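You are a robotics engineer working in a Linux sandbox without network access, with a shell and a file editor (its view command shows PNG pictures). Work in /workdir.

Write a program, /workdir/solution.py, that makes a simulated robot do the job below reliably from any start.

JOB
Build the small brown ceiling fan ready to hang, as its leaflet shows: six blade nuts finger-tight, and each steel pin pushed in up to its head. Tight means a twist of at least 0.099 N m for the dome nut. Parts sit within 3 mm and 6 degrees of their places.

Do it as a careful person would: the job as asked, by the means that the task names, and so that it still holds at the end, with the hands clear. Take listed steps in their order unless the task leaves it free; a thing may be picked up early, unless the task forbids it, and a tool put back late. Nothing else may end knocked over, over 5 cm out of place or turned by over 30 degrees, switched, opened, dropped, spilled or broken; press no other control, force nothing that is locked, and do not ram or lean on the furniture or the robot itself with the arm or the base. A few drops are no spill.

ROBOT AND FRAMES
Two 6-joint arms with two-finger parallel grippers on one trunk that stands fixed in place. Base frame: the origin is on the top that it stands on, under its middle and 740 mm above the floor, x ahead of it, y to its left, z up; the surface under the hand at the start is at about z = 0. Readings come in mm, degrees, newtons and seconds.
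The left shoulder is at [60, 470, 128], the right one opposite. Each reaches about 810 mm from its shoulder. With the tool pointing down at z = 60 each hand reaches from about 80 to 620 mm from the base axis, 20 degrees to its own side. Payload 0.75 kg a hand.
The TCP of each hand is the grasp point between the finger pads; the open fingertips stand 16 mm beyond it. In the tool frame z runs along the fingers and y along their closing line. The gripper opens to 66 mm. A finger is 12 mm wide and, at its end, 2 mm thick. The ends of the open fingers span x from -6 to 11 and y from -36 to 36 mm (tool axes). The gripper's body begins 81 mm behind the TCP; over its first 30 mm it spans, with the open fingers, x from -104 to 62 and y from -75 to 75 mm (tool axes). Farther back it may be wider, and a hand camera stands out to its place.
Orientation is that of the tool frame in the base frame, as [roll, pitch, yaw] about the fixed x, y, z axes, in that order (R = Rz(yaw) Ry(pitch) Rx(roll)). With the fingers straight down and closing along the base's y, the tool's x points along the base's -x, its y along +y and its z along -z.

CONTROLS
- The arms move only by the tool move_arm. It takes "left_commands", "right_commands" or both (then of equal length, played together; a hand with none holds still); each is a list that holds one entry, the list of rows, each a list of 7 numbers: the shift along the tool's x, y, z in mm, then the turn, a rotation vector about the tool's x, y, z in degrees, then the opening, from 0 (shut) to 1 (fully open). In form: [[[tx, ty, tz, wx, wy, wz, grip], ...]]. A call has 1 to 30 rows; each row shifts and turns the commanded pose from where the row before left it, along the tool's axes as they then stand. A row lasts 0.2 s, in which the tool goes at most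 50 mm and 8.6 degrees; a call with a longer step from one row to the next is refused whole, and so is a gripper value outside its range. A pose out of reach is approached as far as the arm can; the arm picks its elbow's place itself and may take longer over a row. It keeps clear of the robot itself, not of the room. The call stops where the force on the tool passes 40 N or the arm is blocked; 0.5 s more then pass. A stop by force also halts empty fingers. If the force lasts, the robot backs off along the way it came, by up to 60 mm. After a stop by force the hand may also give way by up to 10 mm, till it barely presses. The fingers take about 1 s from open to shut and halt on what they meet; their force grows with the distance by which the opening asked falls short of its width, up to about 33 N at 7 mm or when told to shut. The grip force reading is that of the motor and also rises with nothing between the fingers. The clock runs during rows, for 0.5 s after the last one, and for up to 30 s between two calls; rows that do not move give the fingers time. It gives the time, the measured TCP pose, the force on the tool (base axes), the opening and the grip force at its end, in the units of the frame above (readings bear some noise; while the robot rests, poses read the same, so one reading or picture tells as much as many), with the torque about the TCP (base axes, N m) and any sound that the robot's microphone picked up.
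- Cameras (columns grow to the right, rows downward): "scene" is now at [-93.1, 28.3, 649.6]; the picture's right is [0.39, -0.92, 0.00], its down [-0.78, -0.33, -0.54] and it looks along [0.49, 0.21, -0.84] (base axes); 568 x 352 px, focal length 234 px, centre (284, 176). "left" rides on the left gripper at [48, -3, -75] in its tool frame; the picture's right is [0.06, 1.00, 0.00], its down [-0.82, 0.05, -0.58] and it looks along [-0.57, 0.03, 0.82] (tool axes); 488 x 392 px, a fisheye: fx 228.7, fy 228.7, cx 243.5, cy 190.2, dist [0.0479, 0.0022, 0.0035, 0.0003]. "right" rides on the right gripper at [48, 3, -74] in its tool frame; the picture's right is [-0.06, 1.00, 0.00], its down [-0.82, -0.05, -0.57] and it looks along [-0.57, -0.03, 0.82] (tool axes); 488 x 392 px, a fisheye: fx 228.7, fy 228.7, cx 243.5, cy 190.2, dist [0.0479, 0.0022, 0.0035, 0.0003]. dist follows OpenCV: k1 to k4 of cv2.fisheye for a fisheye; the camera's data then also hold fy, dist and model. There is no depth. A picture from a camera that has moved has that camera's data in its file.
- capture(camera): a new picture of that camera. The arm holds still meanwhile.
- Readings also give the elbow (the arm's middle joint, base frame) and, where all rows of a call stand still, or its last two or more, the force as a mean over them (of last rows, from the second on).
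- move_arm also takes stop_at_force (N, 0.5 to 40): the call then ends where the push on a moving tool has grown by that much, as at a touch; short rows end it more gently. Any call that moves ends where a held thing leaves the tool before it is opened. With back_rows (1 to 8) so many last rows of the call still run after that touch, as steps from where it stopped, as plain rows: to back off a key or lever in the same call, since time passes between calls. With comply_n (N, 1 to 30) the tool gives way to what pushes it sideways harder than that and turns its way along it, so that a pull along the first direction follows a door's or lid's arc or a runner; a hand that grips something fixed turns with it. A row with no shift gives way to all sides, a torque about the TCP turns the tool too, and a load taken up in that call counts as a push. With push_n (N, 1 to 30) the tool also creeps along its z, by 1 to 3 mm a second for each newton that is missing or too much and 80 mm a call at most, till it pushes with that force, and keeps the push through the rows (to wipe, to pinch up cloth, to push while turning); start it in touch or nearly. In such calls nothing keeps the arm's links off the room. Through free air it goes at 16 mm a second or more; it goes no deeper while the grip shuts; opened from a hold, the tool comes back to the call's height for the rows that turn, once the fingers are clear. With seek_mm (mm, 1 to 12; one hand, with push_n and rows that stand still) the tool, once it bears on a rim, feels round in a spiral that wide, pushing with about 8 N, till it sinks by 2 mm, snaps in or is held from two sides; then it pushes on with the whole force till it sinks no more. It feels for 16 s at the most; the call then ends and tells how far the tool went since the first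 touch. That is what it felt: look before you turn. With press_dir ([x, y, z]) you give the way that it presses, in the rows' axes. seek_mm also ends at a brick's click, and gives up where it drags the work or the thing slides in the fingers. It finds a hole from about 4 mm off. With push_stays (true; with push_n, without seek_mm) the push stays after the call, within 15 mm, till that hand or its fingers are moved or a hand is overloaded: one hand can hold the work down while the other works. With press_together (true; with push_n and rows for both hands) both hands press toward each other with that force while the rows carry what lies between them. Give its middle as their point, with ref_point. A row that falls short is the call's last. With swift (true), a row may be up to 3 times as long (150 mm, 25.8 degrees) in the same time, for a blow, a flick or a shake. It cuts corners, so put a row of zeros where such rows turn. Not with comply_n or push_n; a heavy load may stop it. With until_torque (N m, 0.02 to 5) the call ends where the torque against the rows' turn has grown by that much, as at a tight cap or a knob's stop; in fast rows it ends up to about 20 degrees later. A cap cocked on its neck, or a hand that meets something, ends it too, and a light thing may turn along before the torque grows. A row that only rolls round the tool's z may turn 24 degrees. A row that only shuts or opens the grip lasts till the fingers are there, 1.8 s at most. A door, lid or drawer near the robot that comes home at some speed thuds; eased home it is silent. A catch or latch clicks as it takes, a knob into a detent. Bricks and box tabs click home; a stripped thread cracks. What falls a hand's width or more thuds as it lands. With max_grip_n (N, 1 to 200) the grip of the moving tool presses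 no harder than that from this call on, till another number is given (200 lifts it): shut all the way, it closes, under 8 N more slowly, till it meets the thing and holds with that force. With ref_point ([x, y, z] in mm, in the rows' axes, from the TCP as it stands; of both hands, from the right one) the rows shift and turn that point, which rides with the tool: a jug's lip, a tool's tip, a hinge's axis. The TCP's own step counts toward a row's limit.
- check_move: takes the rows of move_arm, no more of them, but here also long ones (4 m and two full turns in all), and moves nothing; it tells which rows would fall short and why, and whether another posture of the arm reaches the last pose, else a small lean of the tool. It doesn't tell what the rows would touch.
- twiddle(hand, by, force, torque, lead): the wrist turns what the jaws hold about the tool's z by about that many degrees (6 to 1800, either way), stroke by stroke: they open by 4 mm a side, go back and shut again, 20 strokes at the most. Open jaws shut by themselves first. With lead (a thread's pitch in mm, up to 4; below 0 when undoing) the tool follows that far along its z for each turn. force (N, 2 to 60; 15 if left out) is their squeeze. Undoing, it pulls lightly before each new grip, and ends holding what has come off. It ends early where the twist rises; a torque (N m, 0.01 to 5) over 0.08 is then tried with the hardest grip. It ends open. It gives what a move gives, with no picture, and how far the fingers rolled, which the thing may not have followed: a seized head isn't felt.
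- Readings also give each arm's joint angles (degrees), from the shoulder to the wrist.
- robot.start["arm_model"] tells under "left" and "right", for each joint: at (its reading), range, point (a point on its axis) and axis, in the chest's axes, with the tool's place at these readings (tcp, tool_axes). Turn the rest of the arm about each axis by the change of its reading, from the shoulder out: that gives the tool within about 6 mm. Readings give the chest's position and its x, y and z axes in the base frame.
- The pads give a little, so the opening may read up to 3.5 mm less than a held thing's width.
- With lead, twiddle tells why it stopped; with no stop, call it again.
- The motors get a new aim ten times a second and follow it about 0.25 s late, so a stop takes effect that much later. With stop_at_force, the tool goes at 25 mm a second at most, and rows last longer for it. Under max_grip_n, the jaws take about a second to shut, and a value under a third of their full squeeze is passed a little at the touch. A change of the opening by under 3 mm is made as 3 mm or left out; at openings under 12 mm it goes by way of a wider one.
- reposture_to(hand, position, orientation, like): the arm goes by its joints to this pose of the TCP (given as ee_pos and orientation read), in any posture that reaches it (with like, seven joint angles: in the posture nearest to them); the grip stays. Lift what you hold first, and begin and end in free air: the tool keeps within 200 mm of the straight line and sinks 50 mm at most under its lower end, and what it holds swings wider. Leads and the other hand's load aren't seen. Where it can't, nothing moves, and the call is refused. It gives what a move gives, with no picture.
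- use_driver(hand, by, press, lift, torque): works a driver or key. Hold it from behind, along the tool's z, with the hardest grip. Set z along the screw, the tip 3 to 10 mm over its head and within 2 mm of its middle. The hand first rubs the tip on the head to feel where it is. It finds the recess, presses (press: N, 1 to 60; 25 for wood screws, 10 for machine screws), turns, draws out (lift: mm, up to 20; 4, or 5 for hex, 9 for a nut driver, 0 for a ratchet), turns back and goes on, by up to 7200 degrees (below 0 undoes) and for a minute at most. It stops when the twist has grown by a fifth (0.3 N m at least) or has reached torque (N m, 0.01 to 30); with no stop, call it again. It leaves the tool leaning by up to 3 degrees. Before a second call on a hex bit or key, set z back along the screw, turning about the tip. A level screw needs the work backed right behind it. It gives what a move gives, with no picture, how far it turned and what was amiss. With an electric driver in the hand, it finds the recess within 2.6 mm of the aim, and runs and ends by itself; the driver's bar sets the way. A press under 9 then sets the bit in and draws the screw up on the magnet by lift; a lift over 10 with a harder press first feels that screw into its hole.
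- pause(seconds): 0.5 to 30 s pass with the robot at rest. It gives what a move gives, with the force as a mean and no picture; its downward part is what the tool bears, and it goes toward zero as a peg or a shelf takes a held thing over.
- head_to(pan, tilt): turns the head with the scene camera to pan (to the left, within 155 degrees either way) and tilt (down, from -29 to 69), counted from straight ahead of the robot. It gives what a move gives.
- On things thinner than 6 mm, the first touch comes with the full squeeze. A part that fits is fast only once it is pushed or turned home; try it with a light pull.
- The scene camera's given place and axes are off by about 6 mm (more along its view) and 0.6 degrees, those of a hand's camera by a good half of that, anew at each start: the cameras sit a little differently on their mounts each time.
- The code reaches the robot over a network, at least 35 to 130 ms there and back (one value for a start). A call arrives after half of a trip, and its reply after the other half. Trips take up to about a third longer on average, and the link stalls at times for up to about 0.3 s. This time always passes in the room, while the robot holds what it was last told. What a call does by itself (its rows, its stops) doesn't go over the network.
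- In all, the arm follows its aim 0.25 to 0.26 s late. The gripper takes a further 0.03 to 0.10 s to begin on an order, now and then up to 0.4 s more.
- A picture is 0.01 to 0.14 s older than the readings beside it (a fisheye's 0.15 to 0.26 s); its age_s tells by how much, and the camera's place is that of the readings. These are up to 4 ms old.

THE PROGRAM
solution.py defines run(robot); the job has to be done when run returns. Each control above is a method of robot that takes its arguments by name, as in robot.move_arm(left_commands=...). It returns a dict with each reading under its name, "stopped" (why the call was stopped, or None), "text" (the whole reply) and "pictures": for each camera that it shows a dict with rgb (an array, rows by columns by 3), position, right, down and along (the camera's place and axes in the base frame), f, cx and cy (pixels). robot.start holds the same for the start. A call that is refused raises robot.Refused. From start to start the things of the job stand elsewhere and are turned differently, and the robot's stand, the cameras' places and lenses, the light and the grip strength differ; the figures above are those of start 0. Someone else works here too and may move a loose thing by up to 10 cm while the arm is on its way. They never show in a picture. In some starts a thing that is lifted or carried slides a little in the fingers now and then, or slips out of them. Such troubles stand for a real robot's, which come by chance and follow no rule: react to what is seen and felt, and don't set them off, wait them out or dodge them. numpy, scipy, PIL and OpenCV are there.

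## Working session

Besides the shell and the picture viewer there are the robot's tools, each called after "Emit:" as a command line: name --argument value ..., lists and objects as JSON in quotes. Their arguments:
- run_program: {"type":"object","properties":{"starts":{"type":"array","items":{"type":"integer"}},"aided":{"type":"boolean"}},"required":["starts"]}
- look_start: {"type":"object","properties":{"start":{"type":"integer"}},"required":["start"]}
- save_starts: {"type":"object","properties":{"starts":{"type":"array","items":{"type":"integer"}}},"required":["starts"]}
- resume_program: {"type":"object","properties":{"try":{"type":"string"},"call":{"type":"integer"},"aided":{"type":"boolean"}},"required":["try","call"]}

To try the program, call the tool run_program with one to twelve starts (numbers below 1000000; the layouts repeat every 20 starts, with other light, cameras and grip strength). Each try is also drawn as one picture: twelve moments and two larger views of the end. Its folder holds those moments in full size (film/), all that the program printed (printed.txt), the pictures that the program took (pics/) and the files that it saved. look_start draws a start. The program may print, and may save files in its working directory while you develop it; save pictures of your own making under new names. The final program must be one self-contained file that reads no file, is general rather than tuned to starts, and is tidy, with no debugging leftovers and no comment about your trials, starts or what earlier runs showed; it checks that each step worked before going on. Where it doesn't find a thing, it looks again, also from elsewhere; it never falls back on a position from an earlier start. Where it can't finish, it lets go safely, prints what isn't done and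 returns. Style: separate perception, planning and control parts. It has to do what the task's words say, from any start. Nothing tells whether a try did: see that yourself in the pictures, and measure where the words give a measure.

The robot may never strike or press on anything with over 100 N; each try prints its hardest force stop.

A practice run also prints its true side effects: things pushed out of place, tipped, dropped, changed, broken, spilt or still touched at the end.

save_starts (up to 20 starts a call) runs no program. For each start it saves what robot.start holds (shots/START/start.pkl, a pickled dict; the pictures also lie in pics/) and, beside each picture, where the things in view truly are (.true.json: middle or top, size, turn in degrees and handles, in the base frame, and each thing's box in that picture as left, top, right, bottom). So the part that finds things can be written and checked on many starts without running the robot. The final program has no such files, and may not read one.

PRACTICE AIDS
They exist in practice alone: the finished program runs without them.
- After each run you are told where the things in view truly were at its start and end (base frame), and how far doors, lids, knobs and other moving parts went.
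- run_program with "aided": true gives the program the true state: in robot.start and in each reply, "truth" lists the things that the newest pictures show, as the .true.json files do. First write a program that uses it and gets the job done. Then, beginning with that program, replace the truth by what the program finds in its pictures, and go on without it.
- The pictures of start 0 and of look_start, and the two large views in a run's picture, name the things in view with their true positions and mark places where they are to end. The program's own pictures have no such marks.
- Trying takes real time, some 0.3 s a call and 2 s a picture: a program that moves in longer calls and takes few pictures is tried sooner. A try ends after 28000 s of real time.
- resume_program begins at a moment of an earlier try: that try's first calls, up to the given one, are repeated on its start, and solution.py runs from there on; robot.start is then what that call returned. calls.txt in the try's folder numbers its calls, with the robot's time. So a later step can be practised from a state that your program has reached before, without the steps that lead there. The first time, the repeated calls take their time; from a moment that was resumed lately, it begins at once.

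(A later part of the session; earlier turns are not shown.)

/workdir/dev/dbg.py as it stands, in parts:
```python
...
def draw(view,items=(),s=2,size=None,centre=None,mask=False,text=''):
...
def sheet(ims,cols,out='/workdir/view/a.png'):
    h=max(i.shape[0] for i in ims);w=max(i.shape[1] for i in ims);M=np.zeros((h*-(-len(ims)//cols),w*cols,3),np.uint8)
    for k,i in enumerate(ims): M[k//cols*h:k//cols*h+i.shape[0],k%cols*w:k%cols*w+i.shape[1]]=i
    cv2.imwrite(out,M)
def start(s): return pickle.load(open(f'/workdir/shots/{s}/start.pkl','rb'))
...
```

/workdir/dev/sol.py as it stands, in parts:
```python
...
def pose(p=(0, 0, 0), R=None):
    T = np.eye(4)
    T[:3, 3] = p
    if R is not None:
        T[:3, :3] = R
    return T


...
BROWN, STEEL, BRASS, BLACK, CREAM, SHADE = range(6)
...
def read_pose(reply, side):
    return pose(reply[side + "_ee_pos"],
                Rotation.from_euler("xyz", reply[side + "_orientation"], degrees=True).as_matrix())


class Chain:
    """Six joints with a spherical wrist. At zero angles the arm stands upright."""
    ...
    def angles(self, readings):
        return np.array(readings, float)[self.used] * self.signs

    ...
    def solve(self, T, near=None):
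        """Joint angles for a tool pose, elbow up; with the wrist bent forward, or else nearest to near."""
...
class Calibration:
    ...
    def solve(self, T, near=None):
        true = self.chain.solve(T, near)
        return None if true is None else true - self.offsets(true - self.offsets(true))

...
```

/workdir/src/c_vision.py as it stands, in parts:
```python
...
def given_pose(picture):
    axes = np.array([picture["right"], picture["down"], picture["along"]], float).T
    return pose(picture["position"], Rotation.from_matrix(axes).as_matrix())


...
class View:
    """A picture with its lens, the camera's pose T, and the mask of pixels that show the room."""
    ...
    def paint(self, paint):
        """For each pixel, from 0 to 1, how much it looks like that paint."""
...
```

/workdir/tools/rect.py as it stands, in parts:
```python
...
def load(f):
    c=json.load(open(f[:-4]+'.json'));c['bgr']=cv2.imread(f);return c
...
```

View /workdir/view/a.png

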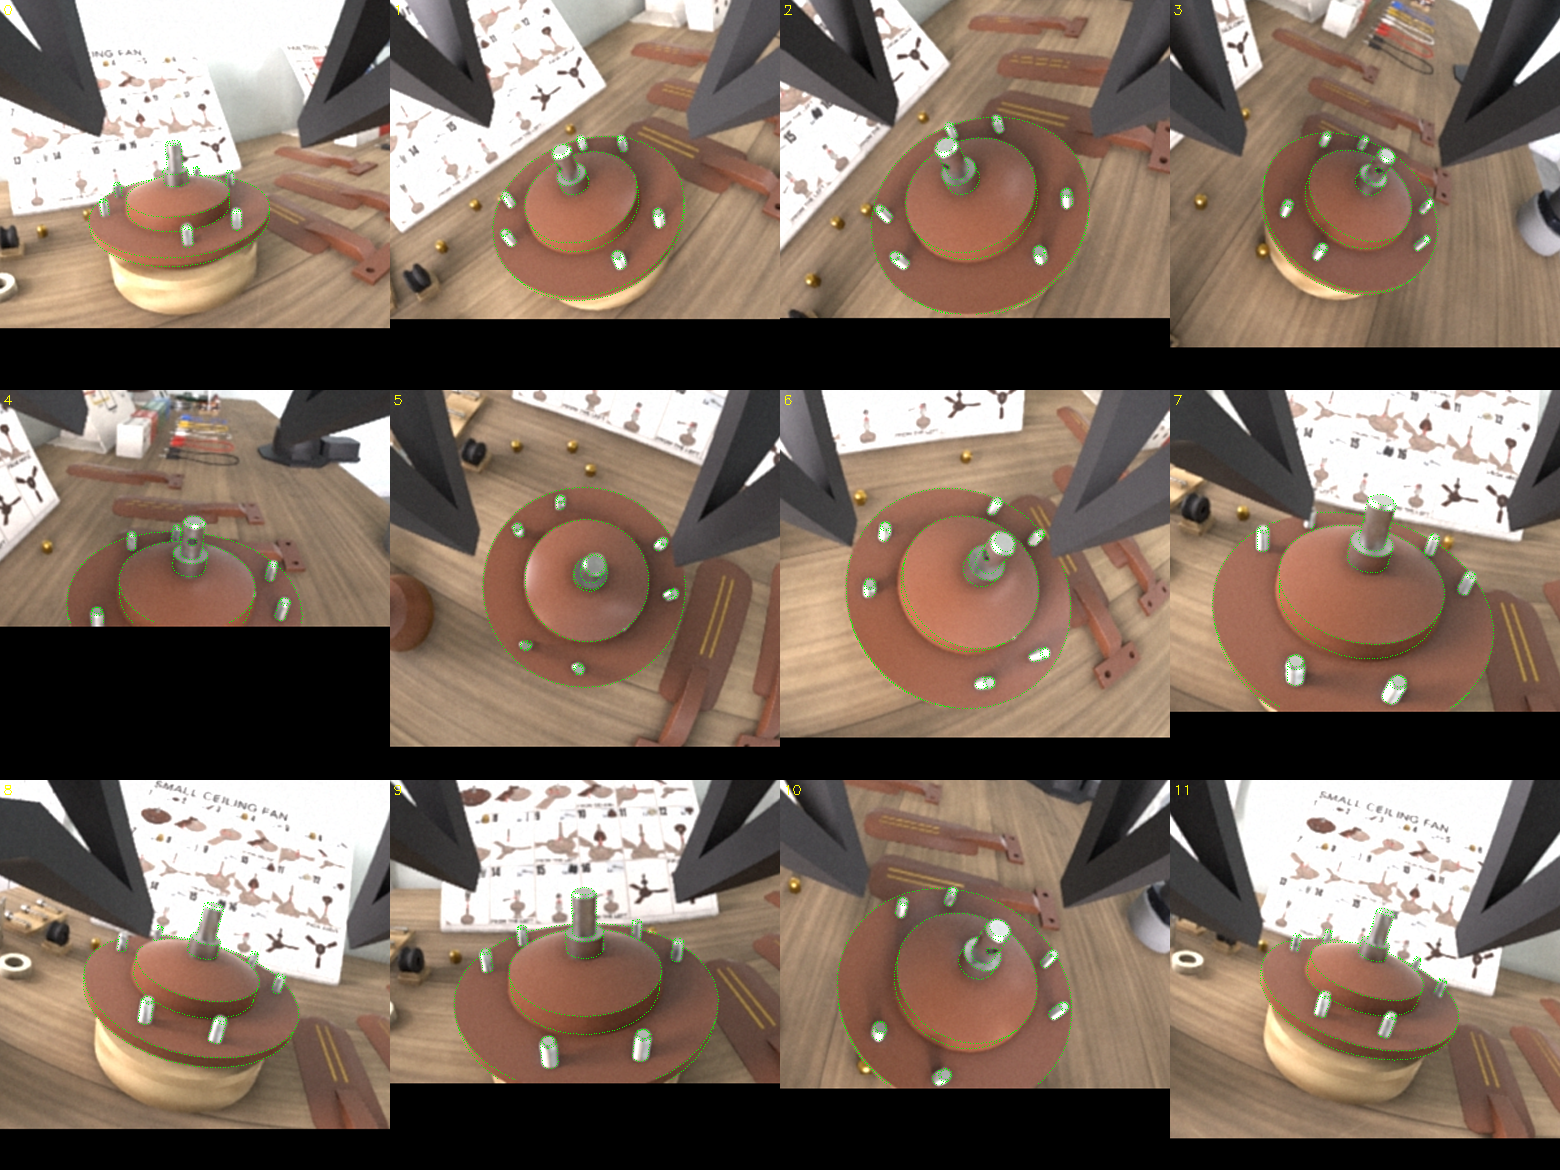

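```bash
cd /workdir; python3 dev/t_cal.py 007_start2 007_start3 | cut -c1-120 | awk 'NR%5==1 || /^x|^sd|^fing/'; sed -n '/def run/,$p' runs/006_start0/solution.py; python3 - <<'E'
exec(open('/workdir/dev/dbg.py').read())
d=pickle.load(open('/workdir/runs/006_start0/log.pkl','rb'));print(type(d),len(d))
E
```

```text
0 [-103.  -26.  137.   57.   72.  -93.] [ 6.91  6.86  5.96  2.06 -2.51 -1.15] sup 0.87 con 0.50 n 592 t 0.13 d 336 [0.56
5 [-44.  11.  73. -11. 101. -64.] [ 0.39 -1.44 -0.48 -0.13 -0.05  0.06] sup 0.92 con 0.53 n 615 t 0.05 d 327 [0.17 0.18 
10 [-31.  14.  77. -24.  93.  60.] [ 1.29  0.98 -0.14  0.19 -0.09 -0.08] sup 0.86 con 0.52 n 606 t 0.04 d 289 [0.16 0.19
15 [-63. -26. 118.  14.  65.  -7.] [ 1.43  1.67  0.42  0.19 -0.2   0.13] sup 0.89 con 0.59 n 686 t 0.03 d 337 [0.22 0.21
20 [-39.  -9. 113. -12.  57.  63.] [ 0.78  0.54 -0.08  0.12 -0.1   0.04] sup 0.86 con 0.58 n 651 t 0.04 d 256 [0.14 0.15
25 [-48.  26.  43.  -2. 125.  -9.] [ 0.67  0.1   0.17  0.02 -0.13 -0.  ] sup 0.92 con 0.52 n 589 t 0.03 d 366 [0.16 0.16
30 [ -1.  -2. 105. -51.  90. 106.] [ 0.01  0.46 -0.28  0.09 -0.02 -0.08] sup 0.90 con 0.63 n 606 t 0.03 d 348 [0.18 0.29
35 [-59.  -5.  98.  15.  79.  11.] [ 0.7  -0.5   0.14 -0.04 -0.16 -0.06] sup 0.89 con 0.58 n 691 t 0.03 d 308 [0.15 0.15
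40 [-45.  14.  67.  -5. 108.  -2.] [-0.99  1.08 -0.05  0.13  0.1   0.03] sup 0.91 con 0.55 n 657 t 0.03 d 336 [0.14 0.15
45 [-53.  25.  65.   7.  97.  -6.] [ 0.63  0.29 -0.31  0.19 -0.12  0.06] sup 0.93 con 0.44 n 512 t 0.03 d 250 [0.12 0.11
50 [-48.  -3.  91.  -3.  85.  -1.] [-0.08  0.4  -0.32  0.06 -0.02  0.02] sup 0.87 con 0.55 n 694 t 0.03 d 327 [0.15 0.15
55 [-46.  18.  70.  -2. 102.  23.] [ 0.45  0.16  0.02  0.05 -0.1   0.04] sup 0.84 con 0.49 n 627 t 0.03 d 287 [0.13 0.13
x [ 0.01 -0.49 -0.23 -0.89 -0.88 -2.17  0.    0.02  0.08  0.18 -0.08  0.    2.68  0.19  7.16  0.14  0.43  0.08 -1.93  2.
sd [1.2  0.07 0.29 0.02 0.03 0.28 0.   0.01 0.06 0.07 0.1  0.   0.24 0.12 0.13 0.03 0.16 0.23 6.73 5.77 1.2 ] 
fing [ 2.54 -0.85  6.28  0.01  0.42  0.14] misfit [0.76 0.72 0.7  0.57 0.74 0.38]
2 [-62. -11. 107.  14.  68.  -0.] [ 0.82 -0.34  0.79 -0.13 -0.23  0.04] sup 0.81 con 0.56 n 701 t 0.05 d 309 [0.25 0.22 
7 [-68.  -7. 115.  34.  54. -85.] [ 0.89 -0.29  0.76 -0.05 -0.28 -0.05] sup 0.83 con 0.48 n 611 t 0.03 d 254 [0.19 0.14 
12 [-40.   7.  88. -16.  84. -46.] [-0.44 -0.44  0.21 -0.04  0.06  0.01] sup 0.87 con 0.47 n 606 t 0.03 d 289 [0.14 0.15
17 [-32. -22. 115. -21.  67.  22.] [ 0.7   0.84 -0.25  0.1  -0.07  0.08] sup 0.78 con 0.44 n 705 t 0.03 d 338 [0.2  0.22
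22 [-25. -26. 121. -31.  61.  73.] [-0.24  0.06 -0.05 -0.01 -0.   -0.04] sup 0.75 con 0.51 n 689 t 0.03 d 340 [0.19 0.24
27 [-66. -19. 131.  37.  38. -62.] [-0.18 -0.2  -0.15  0.01  0.05  0.02] sup 0.86 con 0.49 n 691 t 0.03 d 257 [0.18 0.16
32 [-37. -15. 124. -31.  46.  67.] [ 0.74  0.71 -0.21  0.1  -0.11  0.06] sup 0.86 con 0.51 n 585 t 0.03 d 250 [0.13 0.16
37 [-33.  -9. 113. -22.  66.  29.] [-0.97 -1.63  0.72 -0.22  0.02 -0.27] sup 0.77 con 0.46 n 645 t 0.03 d 278 [0.16 0.19
42 [-101.  -10.  127.   55.   73. -106.] [-0.25 -0.09 -0.55 -0.02  0.12 -0.04] sup 0.83 con 0.39 n 573 t 0.03 d 321 [0.3
47 [-61.  -5.  95.   6.  77. -88.] [ 0.09  0.07  0.03  0.02 -0.07  0.01] sup 0.90 con 0.64 n 699 t 0.03 d 330 [0.18 0.15
52 [-49.  11.  73.   4. 102.  34.] [ 0.92  0.73 -0.07  0.11 -0.18 -0.08] sup 0.89 con 0.50 n 662 t 0.03 d 334 [0.15 0.15
57 [-50.  11.  73.  -1.  96. -23.] [ 0.28  0.04  0.02  0.03 -0.05  0.02] sup 0.93 con 0.60 n 671 t 0.03 d 325 [0.14 0.14
x [ 0.01 -0.31  0.06 -0.76 -0.67  1.38  0.    0.01 -0.   -0.02  0.05  0.    0.36  0.29 -2.9   0.23  0.16  0.03 -2.68  2.
sd [1.2  0.07 0.29 0.02 0.03 0.26 0.   0.01 0.06 0.07 0.1  0.   0.25 0.12 0.13 0.03 0.15 0.21 6.72 5.76 1.2 ] 
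fing [-0.29  0.2  -3.3   0.11  0.23  0.02] misfit [0.66 0.57 0.48 0.37 0.49 0.41]
def run(robot):
    L=Arm(robot,'left')
    S={'p':L.p,'R':L.R};D=[]
    def to(p,R=None,hold=0,tag=''):
        p=np.array(p,float);R=S['R'] if R is None else R
        rows=L.plan(S['p'],S['R'],p,R)+[[0,0,0,0,0,0,1]]*hold
        r=L.rows(rows);S['p']=p;S['R']=R;D.append((tag,p,R,LOG[-1]))
    for p0,R0 in [([335,200,180],tool(-50,0)),([335,220,170],tool(-90,55))]:
        to(p0,R0,tag='go')
        for i in range(3): to(p0,tag='hold')
        for ax in range(3):
            for d in [1.5]*6+[-1.5]*12+[1.5]*6:
                to(S['p']+np.eye(3)[ax]*d,tag='s%d'%ax)
        for ax in range(3):
            for d in [0.5]*4+[-.5]*8+[.5]*4:
                to(S['p'],rv(np.eye(3)[ax]*d)@S['R'],tag='r%d'%ax)
        rng=np.random.default_rng(0)
        for i in range(25):
            to(np.array(p0)+rng.uniform(-20,20,3),rv(rng.uniform(-4,4,3))@R0,tag='rand')
            if i%5==0: to(S['p'],tag='hold')
    pickle.dump((robot.start,D),open('log.pkl','wb'))
<class 'tuple'> 2
```

```bash
cd /workdir; python3 - <<'E'
exec(open('/workdir/dev/dbg.py').read())
for run in ('006_start0','006_start1'):
    st,D=pickle.load(open(f'/workdir/runs/{run}/log.pkl','rb'));ch=Chain(st,'left');Q=[];C=[]
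    for tag,p,R,r in D:
        n=ch.angles(r['left_joint angles']);Q.append(ch.solve(read_pose(r,'left'),n));C.append(ch.solve(pose(p,R),n))
    Q=np.array(Q);C=np.array(C);B=C-Q;dQ=np.diff(Q,axis=0,prepend=Q[:1]);h=len(Q)//2
    for sl in (slice(1,h),slice(h+1,None)):
      print(run,Q[sl][0].round(0))
      for j in range(6):
        o=[]
        for sg in(1,-1):
            for lo,hi in((.08,.3),(.3,1),(1,30)):
                k=(dQ[sl,j]*sg>lo)&(dQ[sl,j]*sg<=hi);o.append('%5.2f±%.2f(%2d)'%(B[sl,j][k].mean(),B[sl,j][k].std(),k.sum()) if k.any() else ' '*14)
        print(j,*o)
    if run[-1]=='0':
        for k in list(range(0,30))+list(range(52,66)): print(D[k][0],B[k],dQ[k],D[k][3]['left_wrist_force'],D[k][3]['t'])
E
```

```text
006_start0 [-44.   6.  93.   0.  83.   5.]
0  0.29±0.08(26)  0.13±0.04( 2)  0.17±0.07( 9) -0.06±0.07(23) -0.05±0.10( 5) -0.09±0.06( 8)
1 -0.03±0.09(17) -0.00±0.21( 4)  0.07±0.05(11) -1.20±0.13(11) -1.07±0.06( 2) -1.20±0.15( 9)
2  0.39±0.15(22)  0.26±0.12(15)  0.40±0.14(11) -0.37±0.19(30) -0.38±0.06(14) -0.47±0.17( 9)
3 -0.46±0.18(10) -0.41±0.12(11) -0.17±0.10( 9) -0.66±0.18(13) -0.66±0.09(11) -0.74±0.10( 9)
4  0.04±0.19(18)  0.09±0.09(14)  0.11±0.15( 9) -0.31±0.12(20) -0.21±0.14(12) -0.34±0.12(12)
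5  0.37±0.12(28)  0.38±0.15(14)  0.35±0.18(10)  0.09±0.11(23)  0.06±0.17(11) -0.12±0.15(10)
006_start0 [-18.  -6. 125. -64.  60. 107.]
0  0.18±0.11(20)  0.18±0.12(10)  0.16±0.06( 7) -0.15±0.11(24) -0.17±0.08( 9) -0.21±0.09( 6)
1  0.18±0.24(22)  0.22±0.09( 5)  0.27±0.17( 8) -0.69±0.20(17) -0.72±0.04( 3) -0.71±0.16( 8)
2  0.35±0.12(25)  0.32±0.12(10)  0.42±0.15(10) -0.30±0.17(23) -0.24±0.15( 6) -0.47±0.17( 8)
3 -0.34±0.18(22) -0.39±0.16( 8) -0.28±0.15(12) -0.58±0.14(31) -0.71±0.21( 9) -0.83±0.17(13)
4  0.33±0.13(27)  0.27±0.16(10)  0.40±0.18(11)  0.03±0.13(30)  0.07±0.15(12) -0.21±0.12(11)
5  0.27±0.19(23)  0.28±0.18(22)  0.32±0.20(12) -0.03±0.24(16)  0.06±0.16(20) -0.04±0.18(13)
go [-0.03  0.09 -0.58 -0.48 -0.37  0.33] [0. 0. 0. 0. 0. 0.] [-2.4, 3.4, -1.3] 2.6
hold [-0.03 -0.02 -0.46 -0.48 -0.38  0.33] [-0.    0.11 -0.12 -0.    0.01 -0.  ] [-2.7, 3.0, -0.7] 3.4
hold [-0.03  0.02 -0.49 -0.48 -0.29  0.33] [ 0.   -0.04  0.03 -0.01 -0.09  0.01] [-2.6, 2.9, -1.0] 4.3
hold [-0.05 -0.03 -0.41 -0.48 -0.32  0.31] [ 0.02  0.05 -0.08  0.    0.03  0.02] [-1.0, 2.9, -0.2] 5.1
s0 [ 0.13  0.01 -0.45 -0.47 -0.23  0.29] [-0.03  0.16 -0.22 -0.01 -0.03  0.17] [-3.4, 2.9, -1.3] 6.0
s0 [ 0.29 -0.05 -0.33 -0.46 -0.18  0.46] [-0.01  0.26 -0.38 -0.01  0.02 -0.01] [-3.2, 2.7, -1.1] 6.8
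s0 [ 0.24 -0.06 -0.33 -0.46 -0.17  0.3 ] [ 0.21  0.22 -0.27  0.    0.05  0.31] [-2.9, 2.9, -1.3] 7.6
s0 [ 0.25  0.02 -0.4  -0.45 -0.08  0.31] [ 0.15  0.12 -0.19 -0.01 -0.02  0.15] [-3.4, 3.0, -1.1] 8.6
s0 [ 0.28  0.06 -0.41 -0.54  0.    0.45] [ 0.12  0.17 -0.26  0.09 -0.02  0.01] [-2.7, 3.8, -1.3] 9.4
s0 [ 0.42 -0.05 -0.36 -0.55 -0.03  0.49] [ 0.01  0.32 -0.32  0.01  0.1   0.11] [-2.9, 2.7, -2.7] 10.2
s0 [ 0.2  -0.27 -0.07 -0.55 -0.1   0.37] [ 0.07  0.02 -0.02 -0.    0.01 -0.03] [-2.5, 1.0, -1.2] 11.1
s0 [ 0.04 -0.47  0.2  -0.55 -0.17  0.12] [-0.  -0.   0.   0.  -0.   0.1] [0.4, -0.3, 1.4] 11.9
s0 [-0.05 -0.68  0.46 -0.55 -0.23  0.13] [-0.06 -0.    0.   -0.    0.   -0.16] [1.7, -1.1, 0.9] 12.7
s0 [-0.09 -0.92  0.57 -0.47 -0.3   0.07] [-0.11  0.04  0.16 -0.08  0.01 -0.1 ] [2.2, -2.2, 1.8] 13.6
s0 [-0.07 -1.07  0.56 -0.49 -0.35 -0.  ] [-0.17 -0.06  0.27  0.02 -0.01 -0.08] [3.1, -3.2, 1.1] 14.4
s0 [-0.06 -1.24  0.41 -0.52 -0.33  0.01] [-0.17 -0.03  0.41  0.03 -0.08 -0.17] [4.3, -3.4, 1.0] 15.3
s0 [-0.05 -1.34  0.45 -0.53 -0.36  0.02] [-0.16 -0.09  0.22  0.01 -0.03 -0.16] [4.5, -3.7, 1.1] 16.1
s0 [-0.07 -1.31  0.36 -0.52 -0.31  0.  ] [-0.14 -0.23  0.35 -0.   -0.11 -0.14] [3.8, -3.6, 1.0] 16.9
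s0 [-0.11 -1.29  0.28 -0.52 -0.24  0.06] [-0.11 -0.22  0.34 -0.   -0.12 -0.21] [4.4, -3.9, 0.9] 17.8
s0 [-0.12 -1.23  0.36 -0.51 -0.3   0.05] [-0.15 -0.26  0.17 -0.01 -0.   -0.15] [4.0, -3.8, -0.2] 18.6
s0 [-0.08 -1.12  0.22 -0.5  -0.26  0.09] [-0.2  -0.3   0.4  -0.   -0.09 -0.2 ] [4.2, -3.2, 0.0] 19.4
s0 [-0.1  -1.19  0.25 -0.51 -0.32  0.07] [-0.14 -0.12  0.22  0.01  0.   -0.14] [3.7, -3.4, 0.4] 20.3
s0 [ 0.07 -0.92 -0.08 -0.5  -0.16  0.24] [-0.01 -0.08  0.08 -0.01 -0.1  -0.01] [3.7, -2.6, 0.6] 21.2
s0 [ 0.24 -0.73 -0.31 -0.5  -0.13  0.41] [-0.01  0.01 -0.03 -0.    0.02 -0.01] [-0.1, 0.0, -0.9] 22.0
s0 [ 0.22 -0.59 -0.45 -0.5  -0.13  0.39] [ 0.18  0.06 -0.12  0.    0.05  0.18] [-0.4, 0.8, -1.3] 22.8
s0 [ 0.22 -0.4  -0.42 -0.58 -0.04  0.4 ] [ 0.16  0.01 -0.29  0.08 -0.03  0.15] [-1.5, 2.2, -2.3] 23.7
s0 [ 0.32 -0.24 -0.51 -0.57 -0.01  0.4 ] [ 0.06  0.04 -0.16 -0.01  0.03  0.16] [-2.4, 2.3, -2.3] 24.5
s0 [ 0.23  0.   -0.43 -0.55 -0.02  0.3 ] [ 0.25 -0.04 -0.34 -0.02  0.08  0.25] [-3.2, 2.4, -1.3] 25.4
s1 [ 0.24 -0.19 -0.18 -0.55 -0.08  0.32] [ 0.15  0.   -0.    0.   -0.    0.15] [-1.3, 1.3, -0.1] 26.2
s1 [ 0.32 -0.39  0.08 -0.55 -0.14  0.39] [ 0.08  0.   -0.    0.   -0.    0.08] [1.6, -1.3, 0.2] 27.1
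s2 [ 0.34 -1.13  0.21 -0.59 -0.03  0.42] [ 0.01 -0.01  0.02  0.   -0.    0.01] [1.7, -2.3, 1.0] 46.5
s2 [ 0.33 -1.1  -0.03 -0.61 -0.03  0.4 ] [ 0.01 -0.07 -0.    0.02  0.27  0.01] [1.3, -0.7, -1.2] 47.3
s2 [ 0.32 -1.14 -0.23 -0.63  0.01  0.5 ] [ 0.    0.01 -0.04  0.02  0.24 -0.1 ] [1.8, -2.0, -1.4] 48.2
s2 [ 0.26 -1.2  -0.33 -0.54  0.08  0.32] [ 0.07  0.03 -0.14 -0.09  0.21  0.18] [0.2, -0.8, -2.0] 49.0
s2 [ 0.24 -1.21 -0.43 -0.56 -0.02  0.31] [ 0.01 -0.03 -0.15  0.02  0.38  0.01] [1.1, -0.8, -2.7] 49.9
s2 [ 0.24 -1.18 -0.34 -0.54  0.06  0.3 ] [ 0.01 -0.05 -0.34 -0.02  0.19  0.01] [0.4, -0.9, -2.0] 50.7
s2 [ 0.19 -1.15 -0.04 -0.54 -0.27  0.25] [ 0.04 -0.01 -0.05  0.    0.06  0.04] [1.0, -2.2, -1.3] 51.5
s2 [ 0.24 -1.16  0.29 -0.62 -0.38  0.31] [-0.04  0.05 -0.08  0.08 -0.17 -0.05] [3.4, -4.5, 0.0] 52.4
s2 [ 0.23 -1.06  0.37 -0.6  -0.36  0.3 ] [ 0.01 -0.07  0.16 -0.02 -0.29  0.01] [2.7, -3.5, 0.5] 53.2
s2 [ 0.2  -0.97  0.45 -0.59 -0.43  0.27] [ 0.03 -0.05  0.16 -0.01 -0.21  0.02] [2.9, -2.2, 1.3] 54.0
s2 [ 0.19 -0.97  0.47 -0.59 -0.35  0.26] [ 0.01  0.04  0.22 -0.01 -0.36  0.01] [3.6, -2.4, 0.7] 54.9
s2 [ 0.21 -0.87  0.48 -0.58 -0.36  0.29] [-0.03 -0.06  0.23 -0.01 -0.27 -0.03] [1.7, -2.8, 0.4] 55.7
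s2 [ 0.2  -0.83  0.46 -0.58 -0.38  0.28] [ 0.01 -0.    0.26  0.   -0.25  0.01] [1.9, -2.2, 1.4] 56.5
s2 [ 0.18 -0.77  0.44 -0.58 -0.42  0.26] [ 0.02 -0.02  0.26  0.   -0.24  0.02] [2.7, -2.8, 1.5] 57.4
006_start1 [-44.   5.  93.   0.  83.   5.]
0  0.20±0.11(31)  0.21±0.00( 1)  0.05±0.20( 9) -0.09±0.09(27) -0.14±0.09( 6) -0.17±0.12( 8)
1  0.07±0.15(15)  0.19±0.19( 4)  0.31±0.22(11) -1.13±0.20(10) -1.15±0.05( 3) -1.06±0.18( 8)
2  0.65±0.19(18)  0.65±0.12(14)  0.55±0.20(11) -0.30±0.21(22) -0.34±0.21(14) -0.61±0.30( 8)
3 -0.15±0.11( 5) -0.13±0.14(13)  0.13±0.07(10) -0.24±0.11(12) -0.46±0.13(15) -0.49±0.08( 8)
4 -0.11±0.22(17) -0.01±0.19(14)  0.14±0.18(10) -0.34±0.18(22) -0.41±0.20(18) -0.40±0.19(10)
5  0.27±0.17(27)  0.11±0.22(11)  0.21±0.21(10) -0.10±0.10(26) -0.05±0.09(10) -0.22±0.18(10)
006_start1 [-18.  -6. 125. -64.  60. 107.]
0  0.15±0.10(17)  0.14±0.10(12)  0.19±0.17( 7) -0.13±0.11(22) -0.09±0.09( 8) -0.07±0.10( 7)
1  0.14±0.20(25)  0.26±0.21( 4)  0.30±0.14( 8) -0.76±0.24(17) -0.77±0.15( 4) -0.84±0.14( 8)
2  0.44±0.22(24)  0.46±0.20(10)  0.65±0.20(10) -0.36±0.16(21) -0.21±0.21( 6) -0.53±0.18( 7)
3 -0.00±0.18(26)  0.03±0.18(14)  0.02±0.19(10) -0.17±0.16(27) -0.37±0.21(13) -0.54±0.22(12)
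4  0.11±0.17(32)  0.08±0.13( 9)  0.30±0.23(11) -0.16±0.13(33) -0.14±0.18(14) -0.36±0.12(11)
5  0.19±0.18(18)  0.22±0.24(21)  0.40±0.38(10) -0.16±0.19(19) -0.13±0.24(24) -0.04±0.27(10)
```

```bash
cd /workdir; head -8 runs/009_start2/calls.txt | cut -c1-300; cat runs/009_start2/pics/004_right.json 2>/dev/null | head -c 600; ls runs/009_start2/pics | head; python3 - <<'E'
exec(open('/workdir/dev/dbg.py').read())
ims=[]
for s in (0,3,5,9,12,17):
    st=start(s);p=st['pictures']['scene'];v=View(p,given_pose(p))
    im=(np.dstack([v.paint(STEEL),v.paint(CREAM),v.paint(BROWN)])*255).astype(np.uint8)
    ims+=[draw(v,s=.7,text=s),cv2.resize(im,None,fx=.7,fy=.7)]
sheet(ims,4)
E
```

```text
1 3.8 s move_arm
2 7.9 s move_arm
3 11.7 s move_arm
4 11.8 s capture
5 14.4 s move_arm
6 14.5 s capture
7 17.1 s move_arm
8 17.1 s capture
000_left.json
000_left.png
000_right.json
000_right.png
000_scene.json
000_scene.png
005_right.json
005_right.png
008_right.json
008_right.png
```

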